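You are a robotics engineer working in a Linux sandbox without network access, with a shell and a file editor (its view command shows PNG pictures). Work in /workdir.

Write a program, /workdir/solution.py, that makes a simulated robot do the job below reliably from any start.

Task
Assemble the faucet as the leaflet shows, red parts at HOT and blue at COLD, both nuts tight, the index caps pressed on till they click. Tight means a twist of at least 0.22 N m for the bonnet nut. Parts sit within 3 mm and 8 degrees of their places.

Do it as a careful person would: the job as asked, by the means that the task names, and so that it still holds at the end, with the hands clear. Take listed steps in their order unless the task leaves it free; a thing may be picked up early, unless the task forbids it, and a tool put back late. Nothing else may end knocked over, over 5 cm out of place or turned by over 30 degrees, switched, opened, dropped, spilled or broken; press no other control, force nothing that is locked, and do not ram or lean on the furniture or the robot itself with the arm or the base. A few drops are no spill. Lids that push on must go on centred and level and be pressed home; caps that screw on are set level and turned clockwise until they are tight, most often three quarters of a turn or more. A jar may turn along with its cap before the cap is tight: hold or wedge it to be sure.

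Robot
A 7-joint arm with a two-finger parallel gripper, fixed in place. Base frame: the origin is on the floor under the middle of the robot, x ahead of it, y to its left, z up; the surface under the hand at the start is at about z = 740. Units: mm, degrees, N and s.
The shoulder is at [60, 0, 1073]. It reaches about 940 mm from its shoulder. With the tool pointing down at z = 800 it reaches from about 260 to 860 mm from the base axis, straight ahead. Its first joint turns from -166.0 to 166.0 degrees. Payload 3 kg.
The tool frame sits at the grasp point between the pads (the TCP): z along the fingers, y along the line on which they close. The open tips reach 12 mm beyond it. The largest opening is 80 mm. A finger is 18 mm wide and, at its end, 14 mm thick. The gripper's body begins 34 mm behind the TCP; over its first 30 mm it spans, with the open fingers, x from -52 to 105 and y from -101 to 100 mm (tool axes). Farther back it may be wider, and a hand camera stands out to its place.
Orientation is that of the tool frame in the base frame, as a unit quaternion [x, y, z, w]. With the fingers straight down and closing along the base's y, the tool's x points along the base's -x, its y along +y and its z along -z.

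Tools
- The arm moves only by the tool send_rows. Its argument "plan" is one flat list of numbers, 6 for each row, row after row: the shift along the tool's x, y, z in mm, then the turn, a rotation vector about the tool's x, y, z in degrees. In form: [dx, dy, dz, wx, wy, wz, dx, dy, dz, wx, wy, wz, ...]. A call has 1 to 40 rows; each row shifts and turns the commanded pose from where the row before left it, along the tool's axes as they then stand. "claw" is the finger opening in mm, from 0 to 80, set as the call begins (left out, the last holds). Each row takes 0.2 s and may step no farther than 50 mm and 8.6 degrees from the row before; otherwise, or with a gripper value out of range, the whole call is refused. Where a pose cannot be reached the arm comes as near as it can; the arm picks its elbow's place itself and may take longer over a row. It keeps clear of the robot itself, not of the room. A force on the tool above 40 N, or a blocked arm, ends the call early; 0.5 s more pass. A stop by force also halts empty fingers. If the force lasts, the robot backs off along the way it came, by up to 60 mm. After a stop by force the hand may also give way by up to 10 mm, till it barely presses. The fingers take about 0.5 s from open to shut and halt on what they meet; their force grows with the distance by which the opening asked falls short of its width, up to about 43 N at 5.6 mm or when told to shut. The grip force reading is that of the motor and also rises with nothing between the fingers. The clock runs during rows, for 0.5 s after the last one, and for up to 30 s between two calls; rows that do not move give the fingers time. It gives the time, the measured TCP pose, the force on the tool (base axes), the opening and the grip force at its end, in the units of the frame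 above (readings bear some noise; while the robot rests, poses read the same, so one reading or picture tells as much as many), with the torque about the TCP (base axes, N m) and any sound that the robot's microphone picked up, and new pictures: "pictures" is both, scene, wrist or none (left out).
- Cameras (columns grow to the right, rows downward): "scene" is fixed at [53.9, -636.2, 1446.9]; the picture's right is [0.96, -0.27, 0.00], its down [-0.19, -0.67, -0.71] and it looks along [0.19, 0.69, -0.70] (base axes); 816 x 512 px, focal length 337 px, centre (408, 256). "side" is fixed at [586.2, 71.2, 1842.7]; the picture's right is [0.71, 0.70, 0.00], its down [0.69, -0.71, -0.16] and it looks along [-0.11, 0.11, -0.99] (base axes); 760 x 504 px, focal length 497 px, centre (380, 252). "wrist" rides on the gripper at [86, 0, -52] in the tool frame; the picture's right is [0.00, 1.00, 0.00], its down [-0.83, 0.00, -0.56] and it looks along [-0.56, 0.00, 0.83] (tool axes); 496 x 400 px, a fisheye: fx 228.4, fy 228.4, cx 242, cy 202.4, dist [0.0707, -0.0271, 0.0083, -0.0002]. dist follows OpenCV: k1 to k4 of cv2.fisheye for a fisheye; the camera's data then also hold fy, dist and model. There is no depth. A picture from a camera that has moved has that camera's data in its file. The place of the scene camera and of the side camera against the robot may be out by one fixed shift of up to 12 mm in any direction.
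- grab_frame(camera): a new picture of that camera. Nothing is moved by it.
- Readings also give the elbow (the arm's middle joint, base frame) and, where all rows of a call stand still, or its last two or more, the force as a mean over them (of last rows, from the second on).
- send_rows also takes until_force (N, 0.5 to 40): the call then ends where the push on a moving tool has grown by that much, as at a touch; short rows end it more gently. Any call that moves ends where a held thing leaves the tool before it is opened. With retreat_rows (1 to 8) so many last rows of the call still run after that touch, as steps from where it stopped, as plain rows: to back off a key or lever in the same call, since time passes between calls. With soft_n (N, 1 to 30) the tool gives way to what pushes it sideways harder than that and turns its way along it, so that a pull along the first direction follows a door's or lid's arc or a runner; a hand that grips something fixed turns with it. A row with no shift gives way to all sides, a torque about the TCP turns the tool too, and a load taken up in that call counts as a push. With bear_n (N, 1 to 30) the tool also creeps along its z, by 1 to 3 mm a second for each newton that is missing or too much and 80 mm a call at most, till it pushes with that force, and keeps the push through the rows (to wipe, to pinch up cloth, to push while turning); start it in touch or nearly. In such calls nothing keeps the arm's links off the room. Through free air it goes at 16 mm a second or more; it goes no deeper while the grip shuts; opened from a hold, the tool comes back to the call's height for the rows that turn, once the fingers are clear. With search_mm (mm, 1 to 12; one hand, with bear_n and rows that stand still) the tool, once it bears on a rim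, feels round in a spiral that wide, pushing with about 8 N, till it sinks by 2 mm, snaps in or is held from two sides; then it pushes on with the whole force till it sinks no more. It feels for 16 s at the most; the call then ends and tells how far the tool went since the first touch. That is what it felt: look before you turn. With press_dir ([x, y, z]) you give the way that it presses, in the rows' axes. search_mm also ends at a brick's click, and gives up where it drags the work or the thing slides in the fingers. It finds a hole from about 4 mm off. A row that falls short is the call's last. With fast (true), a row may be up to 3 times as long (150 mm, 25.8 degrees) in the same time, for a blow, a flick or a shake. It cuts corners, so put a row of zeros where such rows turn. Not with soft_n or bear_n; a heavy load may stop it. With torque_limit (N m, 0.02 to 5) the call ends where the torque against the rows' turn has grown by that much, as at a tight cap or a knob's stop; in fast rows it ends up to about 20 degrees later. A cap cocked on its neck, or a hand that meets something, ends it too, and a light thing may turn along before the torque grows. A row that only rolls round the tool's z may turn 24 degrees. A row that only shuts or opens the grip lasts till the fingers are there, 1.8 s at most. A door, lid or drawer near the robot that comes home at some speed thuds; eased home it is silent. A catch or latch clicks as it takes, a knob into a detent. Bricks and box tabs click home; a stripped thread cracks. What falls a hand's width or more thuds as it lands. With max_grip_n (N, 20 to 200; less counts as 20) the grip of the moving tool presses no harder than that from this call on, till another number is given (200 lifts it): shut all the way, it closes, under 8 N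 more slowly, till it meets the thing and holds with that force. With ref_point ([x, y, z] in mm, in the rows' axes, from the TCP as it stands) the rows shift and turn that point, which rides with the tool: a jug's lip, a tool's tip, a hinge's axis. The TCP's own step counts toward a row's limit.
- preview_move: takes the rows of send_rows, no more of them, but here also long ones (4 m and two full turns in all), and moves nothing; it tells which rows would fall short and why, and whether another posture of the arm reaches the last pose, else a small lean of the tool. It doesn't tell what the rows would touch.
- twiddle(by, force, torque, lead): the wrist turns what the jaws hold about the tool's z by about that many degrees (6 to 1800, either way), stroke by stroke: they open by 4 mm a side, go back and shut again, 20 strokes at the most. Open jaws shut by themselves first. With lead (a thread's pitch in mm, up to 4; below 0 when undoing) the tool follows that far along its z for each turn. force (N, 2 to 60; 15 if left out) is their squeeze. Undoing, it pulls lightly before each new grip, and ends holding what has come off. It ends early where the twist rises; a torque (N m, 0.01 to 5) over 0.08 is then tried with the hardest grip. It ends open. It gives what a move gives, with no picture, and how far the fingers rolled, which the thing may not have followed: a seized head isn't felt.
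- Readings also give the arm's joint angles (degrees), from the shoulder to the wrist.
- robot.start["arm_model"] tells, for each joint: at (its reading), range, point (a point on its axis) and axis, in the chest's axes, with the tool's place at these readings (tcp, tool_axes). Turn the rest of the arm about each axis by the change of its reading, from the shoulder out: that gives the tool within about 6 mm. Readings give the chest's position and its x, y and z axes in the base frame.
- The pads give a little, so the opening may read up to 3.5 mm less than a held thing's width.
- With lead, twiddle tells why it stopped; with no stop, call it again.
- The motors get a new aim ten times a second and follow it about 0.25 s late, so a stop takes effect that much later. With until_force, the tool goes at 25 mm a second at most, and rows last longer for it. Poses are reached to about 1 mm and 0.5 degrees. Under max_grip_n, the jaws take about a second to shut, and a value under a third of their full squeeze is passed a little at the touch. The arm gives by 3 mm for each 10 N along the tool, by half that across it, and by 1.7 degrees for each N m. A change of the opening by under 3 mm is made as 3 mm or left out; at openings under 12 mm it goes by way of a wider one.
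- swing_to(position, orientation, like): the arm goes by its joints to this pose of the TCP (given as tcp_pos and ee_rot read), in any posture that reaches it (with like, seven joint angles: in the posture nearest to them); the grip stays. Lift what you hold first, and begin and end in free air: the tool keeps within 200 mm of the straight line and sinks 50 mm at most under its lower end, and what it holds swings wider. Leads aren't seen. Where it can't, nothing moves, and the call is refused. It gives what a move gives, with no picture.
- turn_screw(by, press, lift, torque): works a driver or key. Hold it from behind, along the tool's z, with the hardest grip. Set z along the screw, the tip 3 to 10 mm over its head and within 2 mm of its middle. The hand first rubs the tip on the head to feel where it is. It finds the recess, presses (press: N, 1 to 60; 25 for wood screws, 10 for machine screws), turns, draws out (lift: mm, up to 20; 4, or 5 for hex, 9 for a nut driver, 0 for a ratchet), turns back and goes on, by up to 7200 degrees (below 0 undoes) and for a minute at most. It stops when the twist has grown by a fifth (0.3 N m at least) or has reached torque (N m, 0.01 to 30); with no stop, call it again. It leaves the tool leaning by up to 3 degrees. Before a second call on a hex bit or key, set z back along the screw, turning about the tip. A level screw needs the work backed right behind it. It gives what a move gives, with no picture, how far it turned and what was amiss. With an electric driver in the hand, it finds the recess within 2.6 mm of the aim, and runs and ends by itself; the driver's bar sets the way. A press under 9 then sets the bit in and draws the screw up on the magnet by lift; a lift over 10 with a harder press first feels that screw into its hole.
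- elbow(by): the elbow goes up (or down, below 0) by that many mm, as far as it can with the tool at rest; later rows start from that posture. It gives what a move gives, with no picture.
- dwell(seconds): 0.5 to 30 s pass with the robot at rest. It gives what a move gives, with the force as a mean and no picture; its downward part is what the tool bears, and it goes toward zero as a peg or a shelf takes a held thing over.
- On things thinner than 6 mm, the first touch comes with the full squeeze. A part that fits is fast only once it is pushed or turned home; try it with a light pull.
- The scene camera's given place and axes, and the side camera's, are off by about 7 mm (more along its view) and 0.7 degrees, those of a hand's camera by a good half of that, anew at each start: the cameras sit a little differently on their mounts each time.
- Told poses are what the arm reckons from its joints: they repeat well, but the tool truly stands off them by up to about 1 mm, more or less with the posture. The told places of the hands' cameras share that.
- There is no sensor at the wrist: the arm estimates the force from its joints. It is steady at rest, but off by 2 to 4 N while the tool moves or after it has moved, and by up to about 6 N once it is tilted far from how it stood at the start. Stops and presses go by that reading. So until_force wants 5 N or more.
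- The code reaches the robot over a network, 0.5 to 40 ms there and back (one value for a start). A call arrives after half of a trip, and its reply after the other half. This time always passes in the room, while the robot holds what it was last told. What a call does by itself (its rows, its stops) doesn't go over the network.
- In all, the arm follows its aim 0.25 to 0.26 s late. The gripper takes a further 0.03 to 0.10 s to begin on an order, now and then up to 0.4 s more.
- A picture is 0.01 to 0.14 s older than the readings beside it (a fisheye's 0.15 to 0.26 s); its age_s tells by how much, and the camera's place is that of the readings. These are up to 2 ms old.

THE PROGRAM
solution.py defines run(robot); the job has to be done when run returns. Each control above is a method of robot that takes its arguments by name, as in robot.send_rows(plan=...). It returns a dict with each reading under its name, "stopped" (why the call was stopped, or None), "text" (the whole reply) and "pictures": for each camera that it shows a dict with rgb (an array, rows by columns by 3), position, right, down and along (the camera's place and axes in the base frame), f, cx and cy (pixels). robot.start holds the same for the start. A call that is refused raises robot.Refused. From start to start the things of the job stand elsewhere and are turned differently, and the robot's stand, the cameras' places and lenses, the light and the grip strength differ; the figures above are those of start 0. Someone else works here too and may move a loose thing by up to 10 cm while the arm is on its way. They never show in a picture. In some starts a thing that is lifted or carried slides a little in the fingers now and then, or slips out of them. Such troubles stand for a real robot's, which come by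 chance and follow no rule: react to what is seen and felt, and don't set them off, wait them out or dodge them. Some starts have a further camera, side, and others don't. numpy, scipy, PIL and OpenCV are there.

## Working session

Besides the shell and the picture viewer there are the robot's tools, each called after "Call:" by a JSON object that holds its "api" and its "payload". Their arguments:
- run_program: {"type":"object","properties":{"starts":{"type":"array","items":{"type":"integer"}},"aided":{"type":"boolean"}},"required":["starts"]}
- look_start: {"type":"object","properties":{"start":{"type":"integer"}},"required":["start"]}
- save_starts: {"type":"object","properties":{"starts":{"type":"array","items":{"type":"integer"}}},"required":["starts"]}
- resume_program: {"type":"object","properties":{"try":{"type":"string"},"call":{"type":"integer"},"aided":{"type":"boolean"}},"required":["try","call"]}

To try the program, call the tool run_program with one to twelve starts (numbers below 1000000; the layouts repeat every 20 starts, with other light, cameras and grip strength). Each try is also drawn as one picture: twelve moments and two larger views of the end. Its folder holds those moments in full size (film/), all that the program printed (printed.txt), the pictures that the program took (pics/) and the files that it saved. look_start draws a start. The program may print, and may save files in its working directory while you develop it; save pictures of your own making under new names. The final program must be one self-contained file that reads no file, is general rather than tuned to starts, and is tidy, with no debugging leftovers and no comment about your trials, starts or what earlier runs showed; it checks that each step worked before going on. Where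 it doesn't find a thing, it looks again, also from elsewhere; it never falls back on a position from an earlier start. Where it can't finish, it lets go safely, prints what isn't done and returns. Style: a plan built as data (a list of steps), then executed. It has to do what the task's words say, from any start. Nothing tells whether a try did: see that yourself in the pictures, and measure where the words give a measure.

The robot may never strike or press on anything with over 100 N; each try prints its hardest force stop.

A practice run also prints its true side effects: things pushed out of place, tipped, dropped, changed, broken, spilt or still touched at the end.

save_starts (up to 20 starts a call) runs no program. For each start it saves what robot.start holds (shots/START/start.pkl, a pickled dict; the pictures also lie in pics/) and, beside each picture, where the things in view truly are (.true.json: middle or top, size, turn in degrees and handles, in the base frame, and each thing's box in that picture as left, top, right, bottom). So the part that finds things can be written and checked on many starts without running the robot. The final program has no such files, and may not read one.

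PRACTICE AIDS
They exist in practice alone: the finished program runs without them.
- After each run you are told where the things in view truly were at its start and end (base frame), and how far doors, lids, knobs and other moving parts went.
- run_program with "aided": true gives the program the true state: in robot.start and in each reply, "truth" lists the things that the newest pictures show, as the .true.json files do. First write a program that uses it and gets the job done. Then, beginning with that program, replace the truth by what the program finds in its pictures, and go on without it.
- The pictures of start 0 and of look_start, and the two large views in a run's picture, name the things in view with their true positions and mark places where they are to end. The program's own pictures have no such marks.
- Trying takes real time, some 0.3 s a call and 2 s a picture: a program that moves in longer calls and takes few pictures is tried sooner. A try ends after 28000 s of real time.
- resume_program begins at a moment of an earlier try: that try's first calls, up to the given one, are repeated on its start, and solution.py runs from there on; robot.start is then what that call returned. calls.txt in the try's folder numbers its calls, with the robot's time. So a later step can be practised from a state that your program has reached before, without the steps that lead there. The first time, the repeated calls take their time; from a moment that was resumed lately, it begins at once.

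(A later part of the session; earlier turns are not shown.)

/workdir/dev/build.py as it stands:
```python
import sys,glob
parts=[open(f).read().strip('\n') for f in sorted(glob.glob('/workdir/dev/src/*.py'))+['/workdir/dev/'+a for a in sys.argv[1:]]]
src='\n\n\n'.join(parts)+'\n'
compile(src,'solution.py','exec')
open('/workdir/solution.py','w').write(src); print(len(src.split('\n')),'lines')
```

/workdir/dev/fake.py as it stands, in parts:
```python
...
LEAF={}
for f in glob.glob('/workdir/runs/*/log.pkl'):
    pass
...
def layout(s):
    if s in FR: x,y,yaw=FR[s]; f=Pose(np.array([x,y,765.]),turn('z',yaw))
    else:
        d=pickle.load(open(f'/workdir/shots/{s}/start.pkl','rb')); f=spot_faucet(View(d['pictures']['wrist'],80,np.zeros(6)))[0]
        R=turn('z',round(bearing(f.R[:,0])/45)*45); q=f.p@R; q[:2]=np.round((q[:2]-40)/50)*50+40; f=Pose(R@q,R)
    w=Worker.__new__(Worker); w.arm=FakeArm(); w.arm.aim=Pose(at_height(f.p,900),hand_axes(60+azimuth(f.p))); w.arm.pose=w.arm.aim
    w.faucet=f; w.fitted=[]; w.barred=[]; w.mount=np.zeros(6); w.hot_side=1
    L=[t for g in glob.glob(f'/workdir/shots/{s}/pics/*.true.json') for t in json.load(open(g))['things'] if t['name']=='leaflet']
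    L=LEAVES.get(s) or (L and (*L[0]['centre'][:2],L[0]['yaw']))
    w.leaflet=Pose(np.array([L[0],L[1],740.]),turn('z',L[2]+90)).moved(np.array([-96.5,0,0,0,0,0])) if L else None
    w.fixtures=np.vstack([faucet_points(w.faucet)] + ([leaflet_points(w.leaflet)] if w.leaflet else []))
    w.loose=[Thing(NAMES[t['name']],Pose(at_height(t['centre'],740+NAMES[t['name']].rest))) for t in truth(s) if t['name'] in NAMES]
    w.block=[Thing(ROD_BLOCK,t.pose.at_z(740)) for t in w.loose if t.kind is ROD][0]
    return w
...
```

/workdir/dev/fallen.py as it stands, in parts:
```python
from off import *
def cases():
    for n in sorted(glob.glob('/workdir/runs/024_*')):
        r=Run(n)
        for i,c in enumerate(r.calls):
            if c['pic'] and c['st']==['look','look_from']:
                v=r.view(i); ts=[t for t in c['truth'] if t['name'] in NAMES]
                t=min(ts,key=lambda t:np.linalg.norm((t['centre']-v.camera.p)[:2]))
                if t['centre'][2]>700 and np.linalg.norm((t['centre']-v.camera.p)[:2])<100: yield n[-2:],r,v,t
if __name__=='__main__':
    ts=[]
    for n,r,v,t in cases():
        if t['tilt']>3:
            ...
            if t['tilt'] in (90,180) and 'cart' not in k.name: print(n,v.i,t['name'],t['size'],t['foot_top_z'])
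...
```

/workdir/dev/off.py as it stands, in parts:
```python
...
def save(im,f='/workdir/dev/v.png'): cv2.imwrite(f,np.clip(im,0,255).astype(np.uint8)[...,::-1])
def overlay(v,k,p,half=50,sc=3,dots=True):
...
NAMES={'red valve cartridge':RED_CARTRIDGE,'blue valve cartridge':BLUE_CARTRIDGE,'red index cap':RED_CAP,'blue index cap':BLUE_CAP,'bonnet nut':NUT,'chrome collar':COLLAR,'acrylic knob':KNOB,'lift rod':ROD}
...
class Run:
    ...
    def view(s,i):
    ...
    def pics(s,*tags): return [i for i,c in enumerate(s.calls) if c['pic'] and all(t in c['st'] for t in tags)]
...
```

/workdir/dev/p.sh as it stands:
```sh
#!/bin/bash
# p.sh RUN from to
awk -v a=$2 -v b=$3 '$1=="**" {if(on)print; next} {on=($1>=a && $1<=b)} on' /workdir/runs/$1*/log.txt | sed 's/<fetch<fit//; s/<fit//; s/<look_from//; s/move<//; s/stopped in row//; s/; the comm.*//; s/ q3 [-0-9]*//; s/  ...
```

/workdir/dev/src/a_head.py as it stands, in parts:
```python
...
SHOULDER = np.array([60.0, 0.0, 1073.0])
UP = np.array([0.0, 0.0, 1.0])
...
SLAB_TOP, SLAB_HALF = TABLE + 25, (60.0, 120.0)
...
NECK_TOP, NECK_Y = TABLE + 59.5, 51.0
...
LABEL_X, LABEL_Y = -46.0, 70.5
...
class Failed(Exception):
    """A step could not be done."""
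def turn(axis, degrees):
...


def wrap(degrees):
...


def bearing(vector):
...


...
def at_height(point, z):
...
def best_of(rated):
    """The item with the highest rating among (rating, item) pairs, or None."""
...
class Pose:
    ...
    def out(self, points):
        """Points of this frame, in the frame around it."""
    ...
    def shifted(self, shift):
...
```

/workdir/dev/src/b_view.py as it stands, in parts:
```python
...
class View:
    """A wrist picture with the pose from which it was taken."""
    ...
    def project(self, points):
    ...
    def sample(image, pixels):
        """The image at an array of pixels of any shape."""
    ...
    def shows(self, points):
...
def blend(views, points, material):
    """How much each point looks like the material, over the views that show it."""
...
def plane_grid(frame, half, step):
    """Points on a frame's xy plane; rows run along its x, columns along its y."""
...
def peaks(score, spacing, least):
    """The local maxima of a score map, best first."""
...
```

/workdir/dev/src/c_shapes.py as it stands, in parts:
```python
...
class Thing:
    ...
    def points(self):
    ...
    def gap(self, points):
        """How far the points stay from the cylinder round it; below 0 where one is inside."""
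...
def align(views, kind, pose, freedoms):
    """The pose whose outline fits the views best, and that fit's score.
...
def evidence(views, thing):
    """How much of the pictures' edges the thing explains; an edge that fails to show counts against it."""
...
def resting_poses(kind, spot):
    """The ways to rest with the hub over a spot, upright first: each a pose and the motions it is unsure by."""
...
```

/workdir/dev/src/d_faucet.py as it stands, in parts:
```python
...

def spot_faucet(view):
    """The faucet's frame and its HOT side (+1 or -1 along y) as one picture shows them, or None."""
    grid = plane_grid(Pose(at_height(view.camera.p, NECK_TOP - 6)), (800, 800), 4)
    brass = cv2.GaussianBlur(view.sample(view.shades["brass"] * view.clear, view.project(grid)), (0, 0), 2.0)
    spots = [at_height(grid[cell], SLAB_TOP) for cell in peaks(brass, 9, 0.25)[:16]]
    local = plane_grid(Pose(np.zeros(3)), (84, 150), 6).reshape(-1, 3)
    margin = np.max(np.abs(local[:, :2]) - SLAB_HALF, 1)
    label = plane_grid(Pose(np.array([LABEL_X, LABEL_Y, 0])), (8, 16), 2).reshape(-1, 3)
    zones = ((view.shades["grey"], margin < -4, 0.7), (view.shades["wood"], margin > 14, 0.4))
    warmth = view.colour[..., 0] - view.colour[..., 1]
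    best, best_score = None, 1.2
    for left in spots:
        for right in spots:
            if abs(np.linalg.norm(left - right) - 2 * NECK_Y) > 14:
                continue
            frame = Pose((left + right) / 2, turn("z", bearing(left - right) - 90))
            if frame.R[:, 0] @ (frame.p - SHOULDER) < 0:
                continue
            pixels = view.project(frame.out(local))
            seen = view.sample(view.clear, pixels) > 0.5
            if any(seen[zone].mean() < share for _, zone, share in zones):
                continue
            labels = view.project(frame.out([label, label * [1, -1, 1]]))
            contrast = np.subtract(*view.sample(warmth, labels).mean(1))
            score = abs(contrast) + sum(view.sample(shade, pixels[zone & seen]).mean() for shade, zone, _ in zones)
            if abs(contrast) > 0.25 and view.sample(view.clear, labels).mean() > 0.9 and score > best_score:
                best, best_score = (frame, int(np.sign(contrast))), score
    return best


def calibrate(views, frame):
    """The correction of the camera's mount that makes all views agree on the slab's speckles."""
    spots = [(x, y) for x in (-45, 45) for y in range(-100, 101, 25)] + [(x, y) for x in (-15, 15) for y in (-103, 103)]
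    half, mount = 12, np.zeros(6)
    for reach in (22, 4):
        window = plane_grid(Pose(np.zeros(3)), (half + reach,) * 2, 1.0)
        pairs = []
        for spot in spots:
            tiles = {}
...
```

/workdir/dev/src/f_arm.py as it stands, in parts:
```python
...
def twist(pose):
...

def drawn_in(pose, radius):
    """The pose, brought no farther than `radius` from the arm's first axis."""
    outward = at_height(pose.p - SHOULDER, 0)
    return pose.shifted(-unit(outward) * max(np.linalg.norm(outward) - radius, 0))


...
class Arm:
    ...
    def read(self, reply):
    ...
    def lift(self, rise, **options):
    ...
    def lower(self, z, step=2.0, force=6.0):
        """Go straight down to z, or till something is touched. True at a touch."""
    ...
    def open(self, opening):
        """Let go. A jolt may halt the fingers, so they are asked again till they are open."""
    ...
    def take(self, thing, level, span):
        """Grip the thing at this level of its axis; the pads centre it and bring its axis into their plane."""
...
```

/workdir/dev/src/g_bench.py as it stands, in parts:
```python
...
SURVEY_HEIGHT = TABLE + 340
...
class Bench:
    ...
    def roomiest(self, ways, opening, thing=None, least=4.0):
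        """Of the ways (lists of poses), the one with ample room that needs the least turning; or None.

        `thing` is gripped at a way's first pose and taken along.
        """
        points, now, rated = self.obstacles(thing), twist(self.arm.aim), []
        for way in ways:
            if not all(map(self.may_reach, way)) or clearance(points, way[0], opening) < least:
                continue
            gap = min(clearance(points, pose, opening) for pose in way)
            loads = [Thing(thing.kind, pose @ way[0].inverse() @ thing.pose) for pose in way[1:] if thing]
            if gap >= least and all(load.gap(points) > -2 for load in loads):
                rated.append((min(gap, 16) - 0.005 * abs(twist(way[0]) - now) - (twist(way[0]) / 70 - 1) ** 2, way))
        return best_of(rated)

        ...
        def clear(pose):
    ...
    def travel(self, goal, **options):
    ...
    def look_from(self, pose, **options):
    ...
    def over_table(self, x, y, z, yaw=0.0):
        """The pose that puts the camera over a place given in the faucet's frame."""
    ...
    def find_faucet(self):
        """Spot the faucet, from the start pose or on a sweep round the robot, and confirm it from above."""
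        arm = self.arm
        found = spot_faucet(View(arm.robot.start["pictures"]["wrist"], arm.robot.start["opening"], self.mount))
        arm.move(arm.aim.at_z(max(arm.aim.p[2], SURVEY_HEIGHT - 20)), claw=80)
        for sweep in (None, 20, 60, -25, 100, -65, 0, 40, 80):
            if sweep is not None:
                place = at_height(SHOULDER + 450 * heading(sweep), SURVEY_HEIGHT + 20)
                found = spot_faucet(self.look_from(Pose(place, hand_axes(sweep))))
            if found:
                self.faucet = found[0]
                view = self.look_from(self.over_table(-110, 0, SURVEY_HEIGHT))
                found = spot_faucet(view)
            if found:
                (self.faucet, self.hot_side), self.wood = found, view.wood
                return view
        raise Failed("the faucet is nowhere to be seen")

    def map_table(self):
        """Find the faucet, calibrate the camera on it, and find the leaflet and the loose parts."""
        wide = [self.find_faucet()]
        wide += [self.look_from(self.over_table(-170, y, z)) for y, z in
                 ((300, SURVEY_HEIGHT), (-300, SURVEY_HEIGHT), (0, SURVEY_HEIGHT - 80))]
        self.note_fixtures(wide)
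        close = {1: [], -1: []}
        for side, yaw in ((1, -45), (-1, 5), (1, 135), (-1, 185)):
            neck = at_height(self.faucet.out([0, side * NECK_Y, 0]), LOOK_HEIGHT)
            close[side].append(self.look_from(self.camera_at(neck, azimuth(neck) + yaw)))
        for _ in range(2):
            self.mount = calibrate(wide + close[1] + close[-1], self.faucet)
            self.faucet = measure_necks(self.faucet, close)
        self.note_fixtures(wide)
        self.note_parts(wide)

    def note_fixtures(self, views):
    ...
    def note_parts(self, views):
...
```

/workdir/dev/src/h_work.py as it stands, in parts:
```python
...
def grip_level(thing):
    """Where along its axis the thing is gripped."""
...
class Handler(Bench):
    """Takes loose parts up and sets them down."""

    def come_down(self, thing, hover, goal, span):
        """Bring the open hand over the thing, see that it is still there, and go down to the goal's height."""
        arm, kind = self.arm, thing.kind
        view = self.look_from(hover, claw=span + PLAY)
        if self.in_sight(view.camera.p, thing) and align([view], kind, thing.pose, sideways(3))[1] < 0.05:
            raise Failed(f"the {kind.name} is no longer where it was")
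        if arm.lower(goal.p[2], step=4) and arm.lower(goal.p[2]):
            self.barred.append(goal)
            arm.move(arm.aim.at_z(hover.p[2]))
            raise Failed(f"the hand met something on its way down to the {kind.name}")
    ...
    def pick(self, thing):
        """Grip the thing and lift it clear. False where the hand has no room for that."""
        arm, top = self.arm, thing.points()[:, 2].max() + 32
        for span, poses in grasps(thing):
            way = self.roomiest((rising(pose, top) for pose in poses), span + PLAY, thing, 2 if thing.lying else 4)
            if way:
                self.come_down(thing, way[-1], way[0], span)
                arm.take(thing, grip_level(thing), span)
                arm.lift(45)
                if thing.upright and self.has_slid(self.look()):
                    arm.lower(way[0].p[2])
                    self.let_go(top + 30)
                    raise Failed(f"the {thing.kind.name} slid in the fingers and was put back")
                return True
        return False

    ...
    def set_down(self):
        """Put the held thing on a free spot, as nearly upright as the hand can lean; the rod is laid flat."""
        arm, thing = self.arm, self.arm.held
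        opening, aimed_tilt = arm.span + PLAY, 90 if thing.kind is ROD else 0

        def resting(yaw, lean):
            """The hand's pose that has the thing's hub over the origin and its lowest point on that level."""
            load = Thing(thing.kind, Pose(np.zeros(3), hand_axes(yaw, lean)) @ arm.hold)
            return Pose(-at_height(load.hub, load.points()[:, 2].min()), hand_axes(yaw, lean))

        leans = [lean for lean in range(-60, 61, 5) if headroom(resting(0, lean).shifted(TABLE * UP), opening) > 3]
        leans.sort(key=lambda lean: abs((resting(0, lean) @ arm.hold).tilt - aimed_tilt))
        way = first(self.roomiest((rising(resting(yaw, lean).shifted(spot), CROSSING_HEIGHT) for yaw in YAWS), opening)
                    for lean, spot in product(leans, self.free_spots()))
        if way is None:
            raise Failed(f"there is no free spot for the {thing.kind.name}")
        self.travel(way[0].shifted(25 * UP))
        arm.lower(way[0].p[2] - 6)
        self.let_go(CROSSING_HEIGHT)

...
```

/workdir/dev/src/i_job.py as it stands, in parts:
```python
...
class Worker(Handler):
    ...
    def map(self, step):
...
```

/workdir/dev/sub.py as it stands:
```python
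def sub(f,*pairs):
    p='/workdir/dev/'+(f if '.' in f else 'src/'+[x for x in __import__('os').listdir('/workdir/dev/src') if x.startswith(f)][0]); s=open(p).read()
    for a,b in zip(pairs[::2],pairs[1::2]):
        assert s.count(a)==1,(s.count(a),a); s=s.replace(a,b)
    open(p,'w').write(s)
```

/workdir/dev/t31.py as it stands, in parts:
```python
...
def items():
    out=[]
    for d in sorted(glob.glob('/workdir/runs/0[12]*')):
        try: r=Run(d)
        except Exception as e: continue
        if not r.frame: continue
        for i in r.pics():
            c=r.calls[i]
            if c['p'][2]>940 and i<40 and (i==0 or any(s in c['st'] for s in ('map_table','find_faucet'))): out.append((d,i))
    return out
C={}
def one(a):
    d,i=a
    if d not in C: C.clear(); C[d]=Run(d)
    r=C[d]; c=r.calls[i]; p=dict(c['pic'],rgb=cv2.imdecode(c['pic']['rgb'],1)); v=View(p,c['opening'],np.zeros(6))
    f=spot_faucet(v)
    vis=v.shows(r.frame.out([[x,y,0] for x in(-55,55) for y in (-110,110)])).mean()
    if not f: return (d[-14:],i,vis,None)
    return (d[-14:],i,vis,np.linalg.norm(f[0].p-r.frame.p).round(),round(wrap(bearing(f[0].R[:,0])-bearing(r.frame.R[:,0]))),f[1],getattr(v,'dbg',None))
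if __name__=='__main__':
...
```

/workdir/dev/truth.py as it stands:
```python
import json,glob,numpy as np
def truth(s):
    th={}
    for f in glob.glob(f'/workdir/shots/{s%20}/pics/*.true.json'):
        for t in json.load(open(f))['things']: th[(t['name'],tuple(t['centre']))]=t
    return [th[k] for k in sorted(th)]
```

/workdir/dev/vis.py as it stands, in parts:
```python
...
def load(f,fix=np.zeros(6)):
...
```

```bash
cd /workdir/dev; cat > t32.py <<'E'
from t31 import *
def cands(view):
    grid = plane_grid(Pose(at_height(view.camera.p, NECK_TOP - 6)), (800, 800), 4)
    brass = cv2.GaussianBlur(view.sample(view.shades["brass"] * view.clear, view.project(grid)), (0, 0), 2.0)
    spots = [at_height(grid[cell], SLAB_TOP) for cell in peaks(brass, 9, 0.25)[:16]]
    local = plane_grid(Pose(np.zeros(3)), (84, 150), 6).reshape(-1, 3)
    margin = np.max(np.abs(local[:, :2]) - SLAB_HALF, 1)
    label = plane_grid(Pose(np.array([LABEL_X, LABEL_Y, 0])), (8, 16), 2).reshape(-1, 3)
    zones = ((view.shades["grey"], margin < -4, 0.7), (view.shades["wood"], margin > 14, 0.4))
    warmth = view.colour[..., 0] - view.colour[..., 1]
    for left in spots:
        for right in spots:
            if abs(np.linalg.norm(left - right) - 2 * NECK_Y) > 14: continue
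            frame = Pose((left + right) / 2, turn("z", bearing(left - right) - 90))
            if frame.R[:, 0] @ (frame.p - SHOULDER) < 0: continue
            pixels = view.project(frame.out(local))
            seen = view.sample(view.clear, pixels) > 0.5
            if any(seen[zone].mean() < share for _, zone, share in zones): continue
            labels = view.project(frame.out([label, label * [1, -1, 1]]))
            w=np.sort(view.sample(warmth, labels).mean(1))
            z=[view.sample(shade, pixels[zone & seen]).mean() for shade, zone, _ in zones]
            slab=np.median(view.sample(warmth,pixels[zones[0][1]&seen]))
            inwood=view.sample(view.shades['wood'], pixels[zones[0][1] & seen]).mean()
            if view.sample(view.clear, labels).mean() > 0.9: yield frame,[w[0]-slab,w[1]-slab,*z,inwood]
def two(a):
    d,i=a
    if d not in C: C.clear(); C[d]=Run(d)
    r=C[d]; c=r.calls[i]; p=dict(c['pic'],rgb=cv2.imdecode(c['pic']['rgb'],1)); v=View(p,c['opening'],np.zeros(6))
    return [(np.linalg.norm(f.p-r.frame.p)<25 and abs(wrap(bearing(f.R[:,0])-bearing(r.frame.R[:,0])))<12,*x,int(d.split('start')[1]),i) for f,x in cands(v)]
if __name__=='__main__':
    R=np.array(sum(Pool(2).map(two,items(),4),[]))
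    T,F=R[R[:,0]==1],R[R[:,0]==0]
    print(len(T),len(F))
    for X in T,F: print(np.percentile(X[:,1:6],[0,1,5,50,95,99,100],axis=0))
    sc=lambda X:X[:,2]-X[:,1]+X[:,3]+X[:,4]
    print(F[np.argsort(-sc(F))[:15]]); print(T[np.argsort(sc(T))[:15]])
    print(F[np.argsort(-F[:,3]-F[:,4])[:10]])
E
python t32.py
```

```text
207 110
[[-0.59 -0.02  0.72  0.56  0.03]
 [-0.56  0.09  0.79  0.63  0.03]
 [-0.53  0.14  0.81  0.74  0.03]
 [-0.44  0.26  0.83  0.89  0.05]
 [-0.21  0.34  0.86  0.96  0.08]
 [-0.11  0.37  0.87  0.97  0.09]
 [-0.07  0.38  0.87  0.97  0.13]]
[[-0.54 -0.52  0.    0.45  0.25]
 [-0.52 -0.36  0.    0.46  0.25]
 [-0.39 -0.03  0.    0.57  0.36]
 [-0.06  0.02  0.06  0.76  0.8 ]
 [-0.    0.34  0.51  0.96  0.9 ]
 [ 0.01  0.46  0.61  1.    0.9 ]
 [ 0.08  0.52  0.62  1.    0.91]]
[[  0.    -0.38   0.35   0.47   0.75   0.44  97.     9.  ]
 [  0.    -0.2    0.38   0.48   0.77   0.35  91.     0.  ]
 [  0.    -0.39   0.15   0.44   0.78   0.41  25.     7.  ]
 [  0.    -0.36   0.16   0.44   0.79   0.41  25.     7.  ]
 [  0.    -0.39   0.16   0.43   0.77   0.44  60.     9.  ]
 [  0.    -0.3    0.2    0.45   0.79   0.41 105.     7.  ]
 [  0.    -0.21   0.25   0.47   0.8    0.38  75.     7.  ]
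 [  0.    -0.31   0.19   0.45   0.78   0.41  65.     9.  ]
 [  0.    -0.35   0.17   0.44   0.77   0.4   99.     7.  ]
 [  0.    -0.39   0.16   0.44   0.71   0.41 109.    28.  ]
 [  0.    -0.33   0.19   0.44   0.73   0.42  46.     7.  ]
 [  0.    -0.1    0.43   0.53   0.61   0.4   60.     5.  ]
 [  0.    -0.38   0.21   0.45   0.62   0.39  91.     7.  ]
 [  0.    -0.18   0.31   0.46   0.7    0.39  31.     0.  ]
 [  0.    -0.4    0.06   0.42   0.76   0.46  24.     7.  ]]
[[  1.    -0.39   0.01   0.72   0.56   0.13  23.     0.  ]
 [  1.    -0.07   0.08   0.83   0.86   0.09 109.     5.  ]
 [  1.    -0.38  -0.02   0.78   0.73   0.1   92.     0.  ]
 [  1.    -0.1    0.13   0.84   0.88   0.08 114.     3.  ]
 [  1.    -0.1    0.11   0.82   0.96   0.05  91.     0.  ]
 [  1.    -0.15   0.11   0.84   0.88   0.08 114.     7.  ]
 [  1.    -0.19   0.11   0.84   0.86   0.08  30.     3.  ]
 [  1.    -0.22   0.14   0.85   0.81   0.07  87.     3.  ]
 [  1.    -0.37   0.22   0.81   0.63   0.06  47.     0.  ]
 [  1.    -0.22   0.1    0.85   0.85   0.07  69.     3.  ]
 [  1.    -0.15   0.14   0.82   0.92   0.06  44.     0.  ]
 [  1.    -0.48   0.19   0.79   0.57   0.04  87.     0.  ]
 [  1.    -0.24   0.23   0.8    0.76   0.08 109.     7.  ]
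 [  1.    -0.2    0.13   0.85   0.89   0.07  53.     3.  ]
 [  1.    -0.21   0.12   0.85   0.89   0.07  31.     3.  ]]
[[  0.    -0.03   0.29   0.49   0.81   0.38  95.     7.  ]
 [  0.    -0.21   0.25   0.47   0.8    0.38  75.     7.  ]
 [  0.    -0.2    0.38   0.48   0.77   0.35  91.     0.  ]
 [  0.    -0.3    0.2    0.45   0.79   0.41 105.     7.  ]
 [  0.    -0.36   0.16   0.44   0.79   0.41  25.     7.  ]
 [  0.    -0.1    0.01   0.61   0.62   0.25  22.     7.  ]
 [  0.    -0.31   0.19   0.45   0.78   0.41  65.     9.  ]
 [  0.    -0.38   0.35   0.47   0.75   0.44  97.     9.  ]
 [  0.    -0.39   0.15   0.44   0.78   0.41  25.     7.  ]
 [  0.    -0.13   0.13   0.62   0.59   0.25  42.     3.  ]]
```

```bash
cd /workdir/dev; python - <<'E'
from sub import sub
s=open('src/d_faucet.py').read()
a=s.index('def spot_faucet'); b=s.index('def calibrate')
s=s[:a]+'''def spot_faucet(view):
    """The faucet's frame as one picture shows it: two brass necks on a grey slab, with wood all round. Or None."""
    grid = plane_grid(Pose(at_height(view.camera.p, NECK_TOP - 6)), (800, 800), 4)
    brass = cv2.GaussianBlur(view.sample(view.shades["brass"] * view.clear, view.project(grid)), (0, 0), 2.0)
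    spots = [at_height(grid[cell], SLAB_TOP) for cell in peaks(brass, 9, 0.25)[:16]]
    local = plane_grid(Pose(np.zeros(3)), (84, 150), 6).reshape(-1, 3)
    margin = np.max(np.abs(local[:, :2]) - SLAB_HALF, 1)
    rated = []
    for left, right in product(spots, spots):
        frame = Pose((left + right) / 2, turn("z", bearing(left - right) - 90))
        if abs(np.linalg.norm(left - right) - 2 * NECK_Y) > 14 or frame.R[:, 0] @ (frame.p - SHOULDER) < 0:
            continue
        slab, around = (points[view.shows(points)] for points in (frame.out(local[margin < -4]), frame.out(local[margin > 14])))
        if len(slab) > 0.7 * np.sum(margin < -4) and len(around) > 0.4 * np.sum(margin > 14):
            stone = np.mean(blend([view], slab, "grey") - blend([view], slab, "wood"))
            if stone > 0.5 and blend([view], around, "wood").mean() > 0.45:
                rated.append((stone, frame))
    return best_of(rated)


def read_labels(views, frame):
    """The side of the red HOT label, +1 or -1 along the faucet's y."""
    label = plane_grid(Pose(np.array([LABEL_X, LABEL_Y, 0])), (6, 16), 2).reshape(-1, 3)
    labels = frame.out([label, label * [1, -1, 1]])
    contrast = np.subtract(*(blend(views, labels, "red") - blend(views, labels, "blue")).mean(1))
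    if abs(contrast) < 0.15:
        raise Failed("the HOT and COLD labels do not show")
    return int(np.sign(contrast))


'''+s[b:]
open('src/d_faucet.py','w').write(s)
sub('g','''            if found:
                self.faucet = found[0]
                view = self.look_from(self.over_table(-110, 0, SURVEY_HEIGHT))
                found = spot_faucet(view)
            if found:
                (self.faucet, self.hot_side), self.wood = found, view.wood
                return view
''','''            if found:
                self.faucet = found
                view = self.look_from(self.over_table(-110, 0, SURVEY_HEIGHT))
                found = spot_faucet(view)
            if found:
                self.faucet, self.wood = found, view.wood
                return view
''','''        self.note_fixtures(wide)
        self.note_parts(wide)
''','''        self.hot_side = read_labels(wide + close[1] + close[-1], self.faucet)
        self.note_fixtures(wide)
        self.note_parts(wide)
''')
sub('t31.py',"f[0].p-r.frame.p).round(),round(wrap(bearing(f[0].R[:,0])-bearing(r.frame.R[:,0]))),f[1],","f.p-r.frame.p).round(),round(wrap(bearing(f.R[:,0])-bearing(r.frame.R[:,0]))),")
sub('fake.py',"np.zeros(6)))[0]","np.zeros(6)))")
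E
python t31.py; python - <<'E'
from off import *
for s in range(20):
    d=pickle.load(open(f'/workdir/shots/{s}/start.pkl','rb')); f=spot_faucet(View(d['pictures']['wrist'],80,np.zeros(6)))
    print(s, f and (f.p.round(),round(bearing(f.R[:,0]))),end='; ')
print()
label = plane_grid(Pose(np.array([LABEL_X, LABEL_Y, 0])), (6, 16), 2).reshape(-1, 3)
for d in sorted(glob.glob('/workdir/runs/0[12]*')):
    try: r=Run(d); hot=pickle.load(open(d+'/log.pkl','rb'))['hot']
    except Exception as e: continue
    if not r.frame: continue
    vs=[r.view(i) for i in r.pics('map_table')][-8:]
    if not vs: continue
    labels = r.frame.out([label, label * [1, -1, 1]])
    R,B=blend(vs, labels, "red").mean(1),blend(vs, labels, "blue").mean(1)
    print(d[-12:],hot,R,B,np.subtract(*(R-B)).round(2))
E
```

```text
219
found 209 missed though visible [('ns/024_start68', 3), ('ns/025_start84', 0), ('s/026_start109', 11)]
0 (array([581., 192., 765.]), 0); 1 (array([ 581., -112.,  765.]), 0); 2 (array([380., 509., 765.]), 43); 3 None; 4 (array([729.,  52., 765.]), 0); 5 (array([359., 475., 765.]), 45); 6 None; 7 (array([559., 335., 765.]), 45); 8 None; 9 (array([347., 480., 765.]), 45); 10 (array([582., 144., 765.]), 0); 11 (array([639.,  92., 765.]), 0); 12 (array([ 523., -387.,  765.]), -48); 13 (array([486., 479., 765.]), 45); 14 None; 15 (array([636., 139., 765.]), 2); 16 (array([583., 136., 765.]), 0); 17 (array([319., 517., 765.]), 45); 18 None; 19 (array([316., 583., 765.]), 47); 
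/025_start83 1 [0.24 0.  ] [0.   0.36] 0.6
/025_start84 1 [0.3 0. ] [0.   0.43] 0.73
/025_start87 1 [0.22 0.  ] [0.   0.35] 0.57
/025_start91 1 [0.27 0.  ] [0.   0.39] 0.66
/025_start92 1 [0.25 0.  ] [0.   0.38] 0.62
/025_start93 1 [0.22 0.  ] [0.   0.33] 0.55
/025_start95 1 [0.17 0.  ] [0.   0.28] 0.46
/025_start96 1 [0.24 0.  ] [0.   0.32] 0.56
/025_start97 1 [0.22 0.  ] [0.   0.36] 0.59
/025_start99 1 [0.28 0.  ] [0.   0.42] 0.7
026_start105 1 [0.17 0.  ] [0.   0.27] 0.44
026_start108 1 [0.2 0. ] [0.   0.32] 0.52
026_start109 1 [0.26 0.  ] [0.  0.4] 0.67
026_start112 1 [0.23 0.  ] [0.   0.36] 0.59
026_start113 1 [0.21 0.  ] [0.   0.31] 0.52
026_start114 1 [0.17 0.  ] [0.   0.25] 0.42
```

```bash
cd /workdir/dev; cat t23.py; cat t30.py | head -40
```

```text
from fallen import *
from collections import defaultdict
def rate(views,k,spot):
    R=[]
    for pose,fr in resting_poses(k,spot):
        pose,o=align(views,k,pose,fr); t=Thing(k,pose); R.append((evidence(views,t),o,blend(views,t.points(),k.shade).mean(),t))
    up=R[0]; dn=R[1] if len(R)==14 else None; ly=max(R[-12:],key=lambda r:r[0])
    return up,dn,ly
if __name__=='__main__':
  rng=np.random.default_rng(0); ts=[]
  for n,r,v,t in cases():
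    if t['tilt']>20:
        k=NAMES[t['name']]; spot=at_height(t['centre'],740)
        if 'cart' in k.name:
            g=plane_grid(Pose(spot+10*UP),(40,40),2); b=cv2.GaussianBlur(blend([v],g,k.shade),(0,0),3); spot=at_height(g[np.unravel_index(b.argmax(),b.shape)],740)
        R=rate([v],k,spot+[*rng.uniform(-5,5,2),0]); print(n,v.i,k.name,t['tilt'],*['%5.1f/%.2f/%.2f'%x[:3] if x else '-' for x in R])
        b=max((x for x in R if x),key=lambda x:x[0])[3]; ts.append(overlay(v,k,b.pose,50,2))
  save(grid(ts,8))
  M=defaultdict(list)
  for n in sorted(glob.glob('/workdir/runs/022_*'))[:7]:
    r=Run(n)
    for i in r.pics('measure')[:14]:
        c=r.calls[i]; v=r.view(i); tt=[t for t in c['truth'] if t['name'] in NAMES and t['centre'][2]<795]
        t=min(tt,key=lambda t:np.linalg.norm((t['centre']-v.camera.p)[:2]))
        if np.linalg.norm((t['centre']-v.camera.p)[:2])>25: continue
        k=NAMES[t['name']]; up,dn,ly=rate([v],k,at_height(t['centre'],740)); M[k.name].append([up[0],up[1],up[2],dn[0]/up[0] if dn else 0,ly[0]/up[0]])
  for k,a in M.items(): a=np.array(a); print('%15s'%k,len(a),'min ev,outl,shade',a[:,:3].min(0),'ratio max',a[:,3:].max(0),'med',np.median(a[:,3:],0))
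from off import *
r=Run('026_start109'); idx=[i for i in r.pics('map_table') if i<20]; print(idx, r.mount)
save(grid([full(r.view(i),1,str(i)) for i in idx],4))
```

```bash
cd /workdir/dev; cat > t33.py <<'E'
from off import *
def rate(views,k,spot):
    R=[]
    for pose,fr in resting_poses(k,spot):
        pose,o=align(views,k,pose,fr); t=Thing(k,pose); R.append((evidence(views,t),o,blend(views,t.points(),k.shade).mean(),t))
    up=R[0]; dn=R[1] if len(R)==14 else None; ly=max(R[-12:],key=lambda r:r[0])
    return up,dn,ly
from collections import defaultdict
M=defaultdict(list); ts=[]
for n in sorted(glob.glob('/workdir/runs/02[56]_*')):
    r=Run(n)
    for i in r.pics('measure'):
        c=r.calls[i]; v=r.view(i); tt=[t for t in c['truth'] if t['name'] in NAMES and t['centre'][2]<795]
        if not tt: continue
        t=min(tt,key=lambda t:np.linalg.norm((t['centre']-v.camera.p)[:2]))
        k=NAMES[t['name']]
        if np.linalg.norm((t['centre']-v.camera.p)[:2])>25 or k.height>40: continue
        up,dn,ly=rate([v],k,at_height(t['centre'],740)); st='up' if t['tilt']<20 else 'down' if t['tilt']>160 else 'ly'
        M[k.name.split()[-1],st].append([up[0],up[1],up[2],dn[0]/up[0],ly[0]/up[0]])
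        if st!='up': ts.append(overlay(v,k,up[3].pose,40,3,False)); print(n[-12:],i,k.name,t['tilt'],np.array(M[k.name.split()[-1],st][-1]))
for k,a in M.items(): a=np.array(a); print(k,len(a),'min ev,outl,shade',a[:,:3].min(0),'ratio max',a[:,3:].max(0),'min',a[:,3:].min(0),'med',np.median(a[:,3:],0))
save(grid(ts[:12],6))
E
python t33.py
```

```text
026_start108 301 red cap 180 [11.27  0.22  0.99  1.32  0.57]
026_start108 312 red cap 180 [11.96  0.23  0.99  1.29  0.56]
026_start108 323 red cap 180 [11.62  0.22  0.99  1.35  0.59]
026_start108 335 red cap 180 [10.59  0.21  0.99  1.31  0.66]
026_start112 370 blue cap 180 [16.42  0.3   0.86  1.02  0.23]
026_start113 409 blue cap 180 [16.22  0.29  0.8   1.01  0.22]
026_start113 449 blue cap 180 [15.83  0.29  0.82  1.08  0.24]
026_start113 469 blue cap 180 [15.73  0.28  0.83  1.05  0.25]
('nut', 'up') 52 min ev,outl,shade [20.96  0.3   0.76] ratio max [0.53 0.19] min [0.41 0.02] med [0.47 0.06]
('collar', 'up') 44 min ev,outl,shade [33.63  0.21  0.15] ratio max [0.98 0.2 ] min [0.73 0.07] med [0.9  0.09]
('knob', 'up') 31 min ev,outl,shade [24.84  0.15  0.69] ratio max [1.19 0.1 ] min [ 1.05 -0.09] med [ 1.08 -0.02]
('cap', 'up') 26 min ev,outl,shade [13.22  0.25  0.58] ratio max [0.67 0.23] min [0.59 0.17] med [0.61 0.2 ]
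('cap', 'down') 8 min ev,outl,shade [10.59  0.21  0.8 ] ratio max [1.35 0.66] min [1.01 0.22] med [1.18 0.41]
```

```bash
cd /workdir/dev; python - <<'E'
from sub import sub
sub('c','''    rest: float = 0.0  # the height''','''    benefit: float = 1.15  # the weight that its upright outline gets against those of other poses
    rest: float = 0.0  # the height''',
'''hub=7.5, grip=18.5)''','''hub=7.5, grip=18.5, benefit=0.85)''',
'''hub=10, grip=23.5)''','''hub=10, grip=23.5, benefit=0.85)''',
'''hub=17, grip=22, contrast=0.055)''','''hub=17, grip=22, contrast=0.055, benefit=1.35)''',
'''(1.15 if thing.upright else 1.0)''','''(kind.benefit if thing.upright else 1.0)''')
E
cat t25.py; grep -n "meet the robot" /workdir/runs/026*/log.txt | cut -c1-220 | head; python - <<'E'
from off import *
import itertools
d=[np.linalg.norm(np.array(t['centre'][:2])-SHOULDER[:2]) for s in range(20) for t in truth(s) if t['name'] in NAMES]
print(np.percentile(d,[0,1,5,50,95,100]))
E
```

```text
from fake import *
import time
print([(k.name,round(k.width,1)) for k in set(ALL)])
class Stop(Exception): pass
def cd(self,thing,hover,goal,span): raise Stop(goal,span!=thing.kind.width)
Handler.come_down=cd
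for s in range(20):
    w=layout(s); out=[]; t0=time.time()
    for k in ALL:
        th=min((t for t in w.loose if t.kind is k),key=lambda t:np.linalg.norm(t.pose.p-w.faucet.p))
        how=''
        try:
            w.pick(th); how='D'; w.draw_out(th)
        except Stop as e:
            ln=180-e.args[0].tilt
            how+='W'*e.args[1]
            if ln>1 or how: out.append('%s %s%d tw%d'%(k.name,how,round(ln),twist(e.args[0])))
        except Failed as e: out.append('!!'+str(e))
        w.loose.remove(th); j=ALL.index(k)+(ALL.count(k)==2 and not any(t.kind is k for t in w.loose)); st=[s for s in PLAN if s.action=='fit'][j]; w.fitted.append(Thing(k,Pose(w.place_of(st))))
    print(s,'%.1fs'%(time.time()-t0),out)
/workdir/runs/026_start109/log.txt:312:302 562.6 move<travel<look_from<look_at<measure<find<fetch<fit [-152.   519.1  874.2] tw 70 ln 0 o 57.1/0 F [-1.  -0.3 -0.2] Tz 0.08 q3 -23  out of reach, approached as far as the a
/workdir/runs/026_start109/log.txt:322:311 584.9 move<travel<look_from<look_at<measure<find<fetch<fit [-151.2  549.7  876.4] tw 47 ln 0 o 57.1/0 F [-0.5 -0.4 -0.9] Tz 0.12 q3 -17  out of reach, approached as far as the a
/workdir/runs/026_start109/log.txt:350:338 628.1 move<travel<look_from<look_at<look_round<measure<find<fetch<fit [316.5 104.9 876.9] tw 59 ln 0 o 57.1/0 F [-0.4  1.5 -1.6] Tz 0.02 q3 -64  out of reach, approached as far 
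/workdir/runs/026_start109/log.txt:373:360 668.0 move<travel<look_from<look_at<measure<find<fetch<fit [325.8  79.  877.2] tw 29 ln 0 o 57.1/0 F [ 0.  -0.4 -1.1] Tz 0.16 q3 -63  out of reach, approached as far as the arm 
[350.34 362.47 406.14 595.07 815.47 889.06]
```

```bash
cd /workdir/dev; grep -h "meet the robot" /workdir/runs/02*/log.txt | cut -c1-420 | head; ./p.sh 026_start109 296 304 330;  ./p.sh 026_start109 334 340 330
```

```text
302 562.6 move<travel<look_from<look_at<measure<find<fetch<fit [-152.   519.1  874.2] tw 70 ln 0 o 57.1/0 F [-1.  -0.3 -0.2] Tz 0.08 q3 -23  out of reach, approached as far as the arm can: row 13 (row 13: the arm would meet the robot's body; short by 22.0 mm and 2.0 degrees)
311 584.9 move<travel<look_from<look_at<measure<find<fetch<fit [-151.2  549.7  876.4] tw 47 ln 0 o 57.1/0 F [-0.5 -0.4 -0.9] Tz 0.12 q3 -17  out of reach, approached as far as the arm can: row 21 (row 21: the arm would meet the robot's body; short by 22.0 mm and 2.0 degrees)
338 628.1 move<travel<look_from<look_at<look_round<measure<find<fetch<fit [316.5 104.9 876.9] tw 59 ln 0 o 57.1/0 F [-0.4  1.5 -1.6] Tz 0.02 q3 -64  out of reach, approached as far as the arm can: row 3 (row 3: the arm would meet the robot's body; short by 10.0 mm and 2.0 degrees)
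360 668.0 move<travel<look_from<look_at<measure<find<fetch<fit [325.8  79.  877.2] tw 29 ln 0 o 57.1/0 F [ 0.  -0.4 -1.1] Tz 0.16 q3 -63  out of reach, approached as far as the arm can: row 5 (row 5: the arm would meet the robot's body; short by 11.0 mm and 2.0 degrees)
296 547.5 travel<look_at<look_round<measure<find [483. -75.9 877.1] tw 60 ln 0 o 57.1/0 F [ 0.4 -0.2 -1.4] Tz -0.10 
297 549.0 look<look_at<look_round<measure<find [482.2 -76.4 877. ] tw 60 ln 0 o 57.1/0 F [ 0.6 0.7 -0.9] Tz -0.10 
298 551.4 travel<look_at<look_round<measure<find [527. -85.6 876.4] tw 130 ln 0 o 57.1/0 F [-1.1 -0.1 0.1] Tz -0.13 
299 552.1 look<look_at<look_round<measure<find [527. -85.4 876.5] tw 130 ln 0 o 57.1/0 F [-1.1 -0.1 0.1] Tz -0.12 
300 557.3 travel<look_at<measure<find [284.2 194.3 875.5] tw 79 ln 0 o 57.1/0 F [ 0.7 -0.5 -0.8] Tz 0.05 
301 558.0 look<look_at<measure<find [284.4 194.2 875.5] tw 79 ln 0 o 57.1/0 F [ 0.6 -0.9 -1.1] Tz 0.06 
302 562.6 travel<look_at<measure<find [-152. 519.1 874.2] tw 70 ln 0 o 57.1/0 F [-1. -0.3 -0.2] Tz 0.08 out of reach, approached as far as the arm can: row 13 (row 13: the arm would meet the robot's body; short by 22.0 mm and 2.0 degrees)
** fit the collar at COLD: the arm was stopped on its way
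303 567.5 travel<survey<find [ 80.9 640.1 1025.4] tw -43 ln 0 o 57.1/0 F [-0.4 0. -1. ] Tz 0.05 
304 568.2 look<survey<find [ 81. 640.2 1025.6] tw -43 ln 0 o 57.1/0 F [-0.4 0. -1. ] Tz 0.06 
334 623.7 travel<look_at<measure<find [313.8 207.5 876.4] tw 61 ln 0 o 57.1/0 F [ 0.7 -0.8 -2. ] Tz 0.07 
335 624.5 look<look_at<measure<find [313.8 207.5 876.4] tw 61 ln 0 o 57.1/0 F [ 0.6 -0.9 -2.1] Tz 0.05 
336 625.7 travel<look_at<measure<find [310.6 216.5 876.6] tw 59 ln 0 o 57.1/0 F [-0.5 -1.1 -0.1] Tz -0.02 
337 626.4 look<look_at<measure<find [310.4 216.6 876.5] tw 59 ln 0 o 57.1/0 F [ 0.2 -1.1 0.3] Tz 0.03 
338 628.1 travel<look_at<look_round<measure<find [316.5 104.9 876.9] tw 59 ln 0 o 57.1/0 F [-0.4 1.5 -1.6] Tz 0.02 out of reach, approached as far as the arm can: row 3 (row 3: the arm would meet the robot's body; short by 10.0 mm and 2.0 degrees)
** fit the collar at COLD: the arm was stopped on its way
339 629.0 raise_elbow [317. 105.8 877. ] tw 59 ln 0 o 57.1/0 F [ 0.7 1.5 -1.3] Tz -0.02 out of reach, approached as far as the arm can: row 1
340 633.0 travel<survey<find [ 83.5 640.5 1024.6] tw -43 ln 0 o 57.1/0 F [-0.1 -0.4 -1.3] Tz 0.06 
```

```bash
cd /workdir/dev; python - <<'E'
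from sub import sub
sub('g','''            if gap >= least and all(load.gap(points) > -2 for load in loads):
                rated.append((min(gap, 16) - 0.005 * abs(twist(way[0]) - now) - (twist(way[0]) / 70 - 1) ** 2, way))
''','''            if gap >= least and all(load.gap(points) > -2 for load in loads):
                rated.append((min(gap, 16) - 0.005 * abs(twist(way[0]) - now) - awkwardness(way[0]), way))
''')
sub('f','''def drawn_in(pose, radius):''','''def awkwardness(pose):
    """Grows as the wrist turns from the middle of its range, and as the hand comes close to the robot's body."""
    return (twist(pose) / 70 - 1) ** 2 + max(380 - np.linalg.norm((pose.p - SHOULDER)[:2]), 0) / 15


def drawn_in(pose, radius):''')
sub('h','''    """Takes loose parts up and sets them down."""
''','''    """Takes loose parts up and sets them down."""

    picked_at = None  # the hand's pose when it took the part that it holds
''','''                arm.take(thing, grip_level(thing), span)
                arm.lift(45)
''','''                self.picked_at = way[0]
                arm.take(thing, grip_level(thing), span)
                arm.lift(45)
''','''        """Put the held thing on a free spot, as nearly upright as the hand can lean; the rod is laid flat."""''',
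'''        """Put the held thing on a free spot, as nearly upright as the hand can lean; the rod is laid flat.

        Where no spot is free, it goes back to where it was taken.
        """''',
'''        if way is None:
            raise Failed(f"there is no free spot for the {thing.kind.name}")
        self.travel(way[0].shifted(25 * UP))
        arm.lower(way[0].p[2] - 6)
''','''        goal = way[0] if way else self.picked_at
        self.travel(goal.shifted(30 * UP))
        arm.lower(goal.p[2] - 6)
''')
E
python t25.py; python build.py log.py
```

```text
[('red cartridge', 8.0), ('red cap', 18.8), ('knob', 50.4), ('blue cap', 18.8), ('blue cartridge', 8.0), ('bonnet nut', 36.2), ('collar', 45.9), ('lift rod', 13.8)]
0 1.1s ['bonnet nut 25 tw38']
1 1.1s ['knob 15 tw63']
2 1.0s ['bonnet nut 15 tw47', 'blue cap 15 tw152']
3 1.6s ['bonnet nut D48 tw134', 'bonnet nut 15 tw46', 'knob 15 tw184']
4 1.1s ['blue cartridge 45 tw159']
5 1.1s []
6 1.1s ['blue cartridge 15 tw64', 'bonnet nut 15 tw121', 'bonnet nut 15 tw55']
7 1.0s ['red cartridge 15 tw126']
8 1.3s []
9 1.3s []
10 1.2s ['bonnet nut 15 tw62']
11 1.2s ['collar 15 tw64']
12 1.6s ['collar W15 tw104']
13 1.6s ['collar W15 tw66', 'knob 15 tw74']
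14 1.2s []
15 1.1s []
16 1.2s ['knob 45 tw132']
17 1.0s ['red cartridge 15 tw52', 'bonnet nut 15 tw141']
18 1.1s ['blue cartridge 35 tw18', 'collar 15 tw26']
19 1.2s []
1370 lines
```

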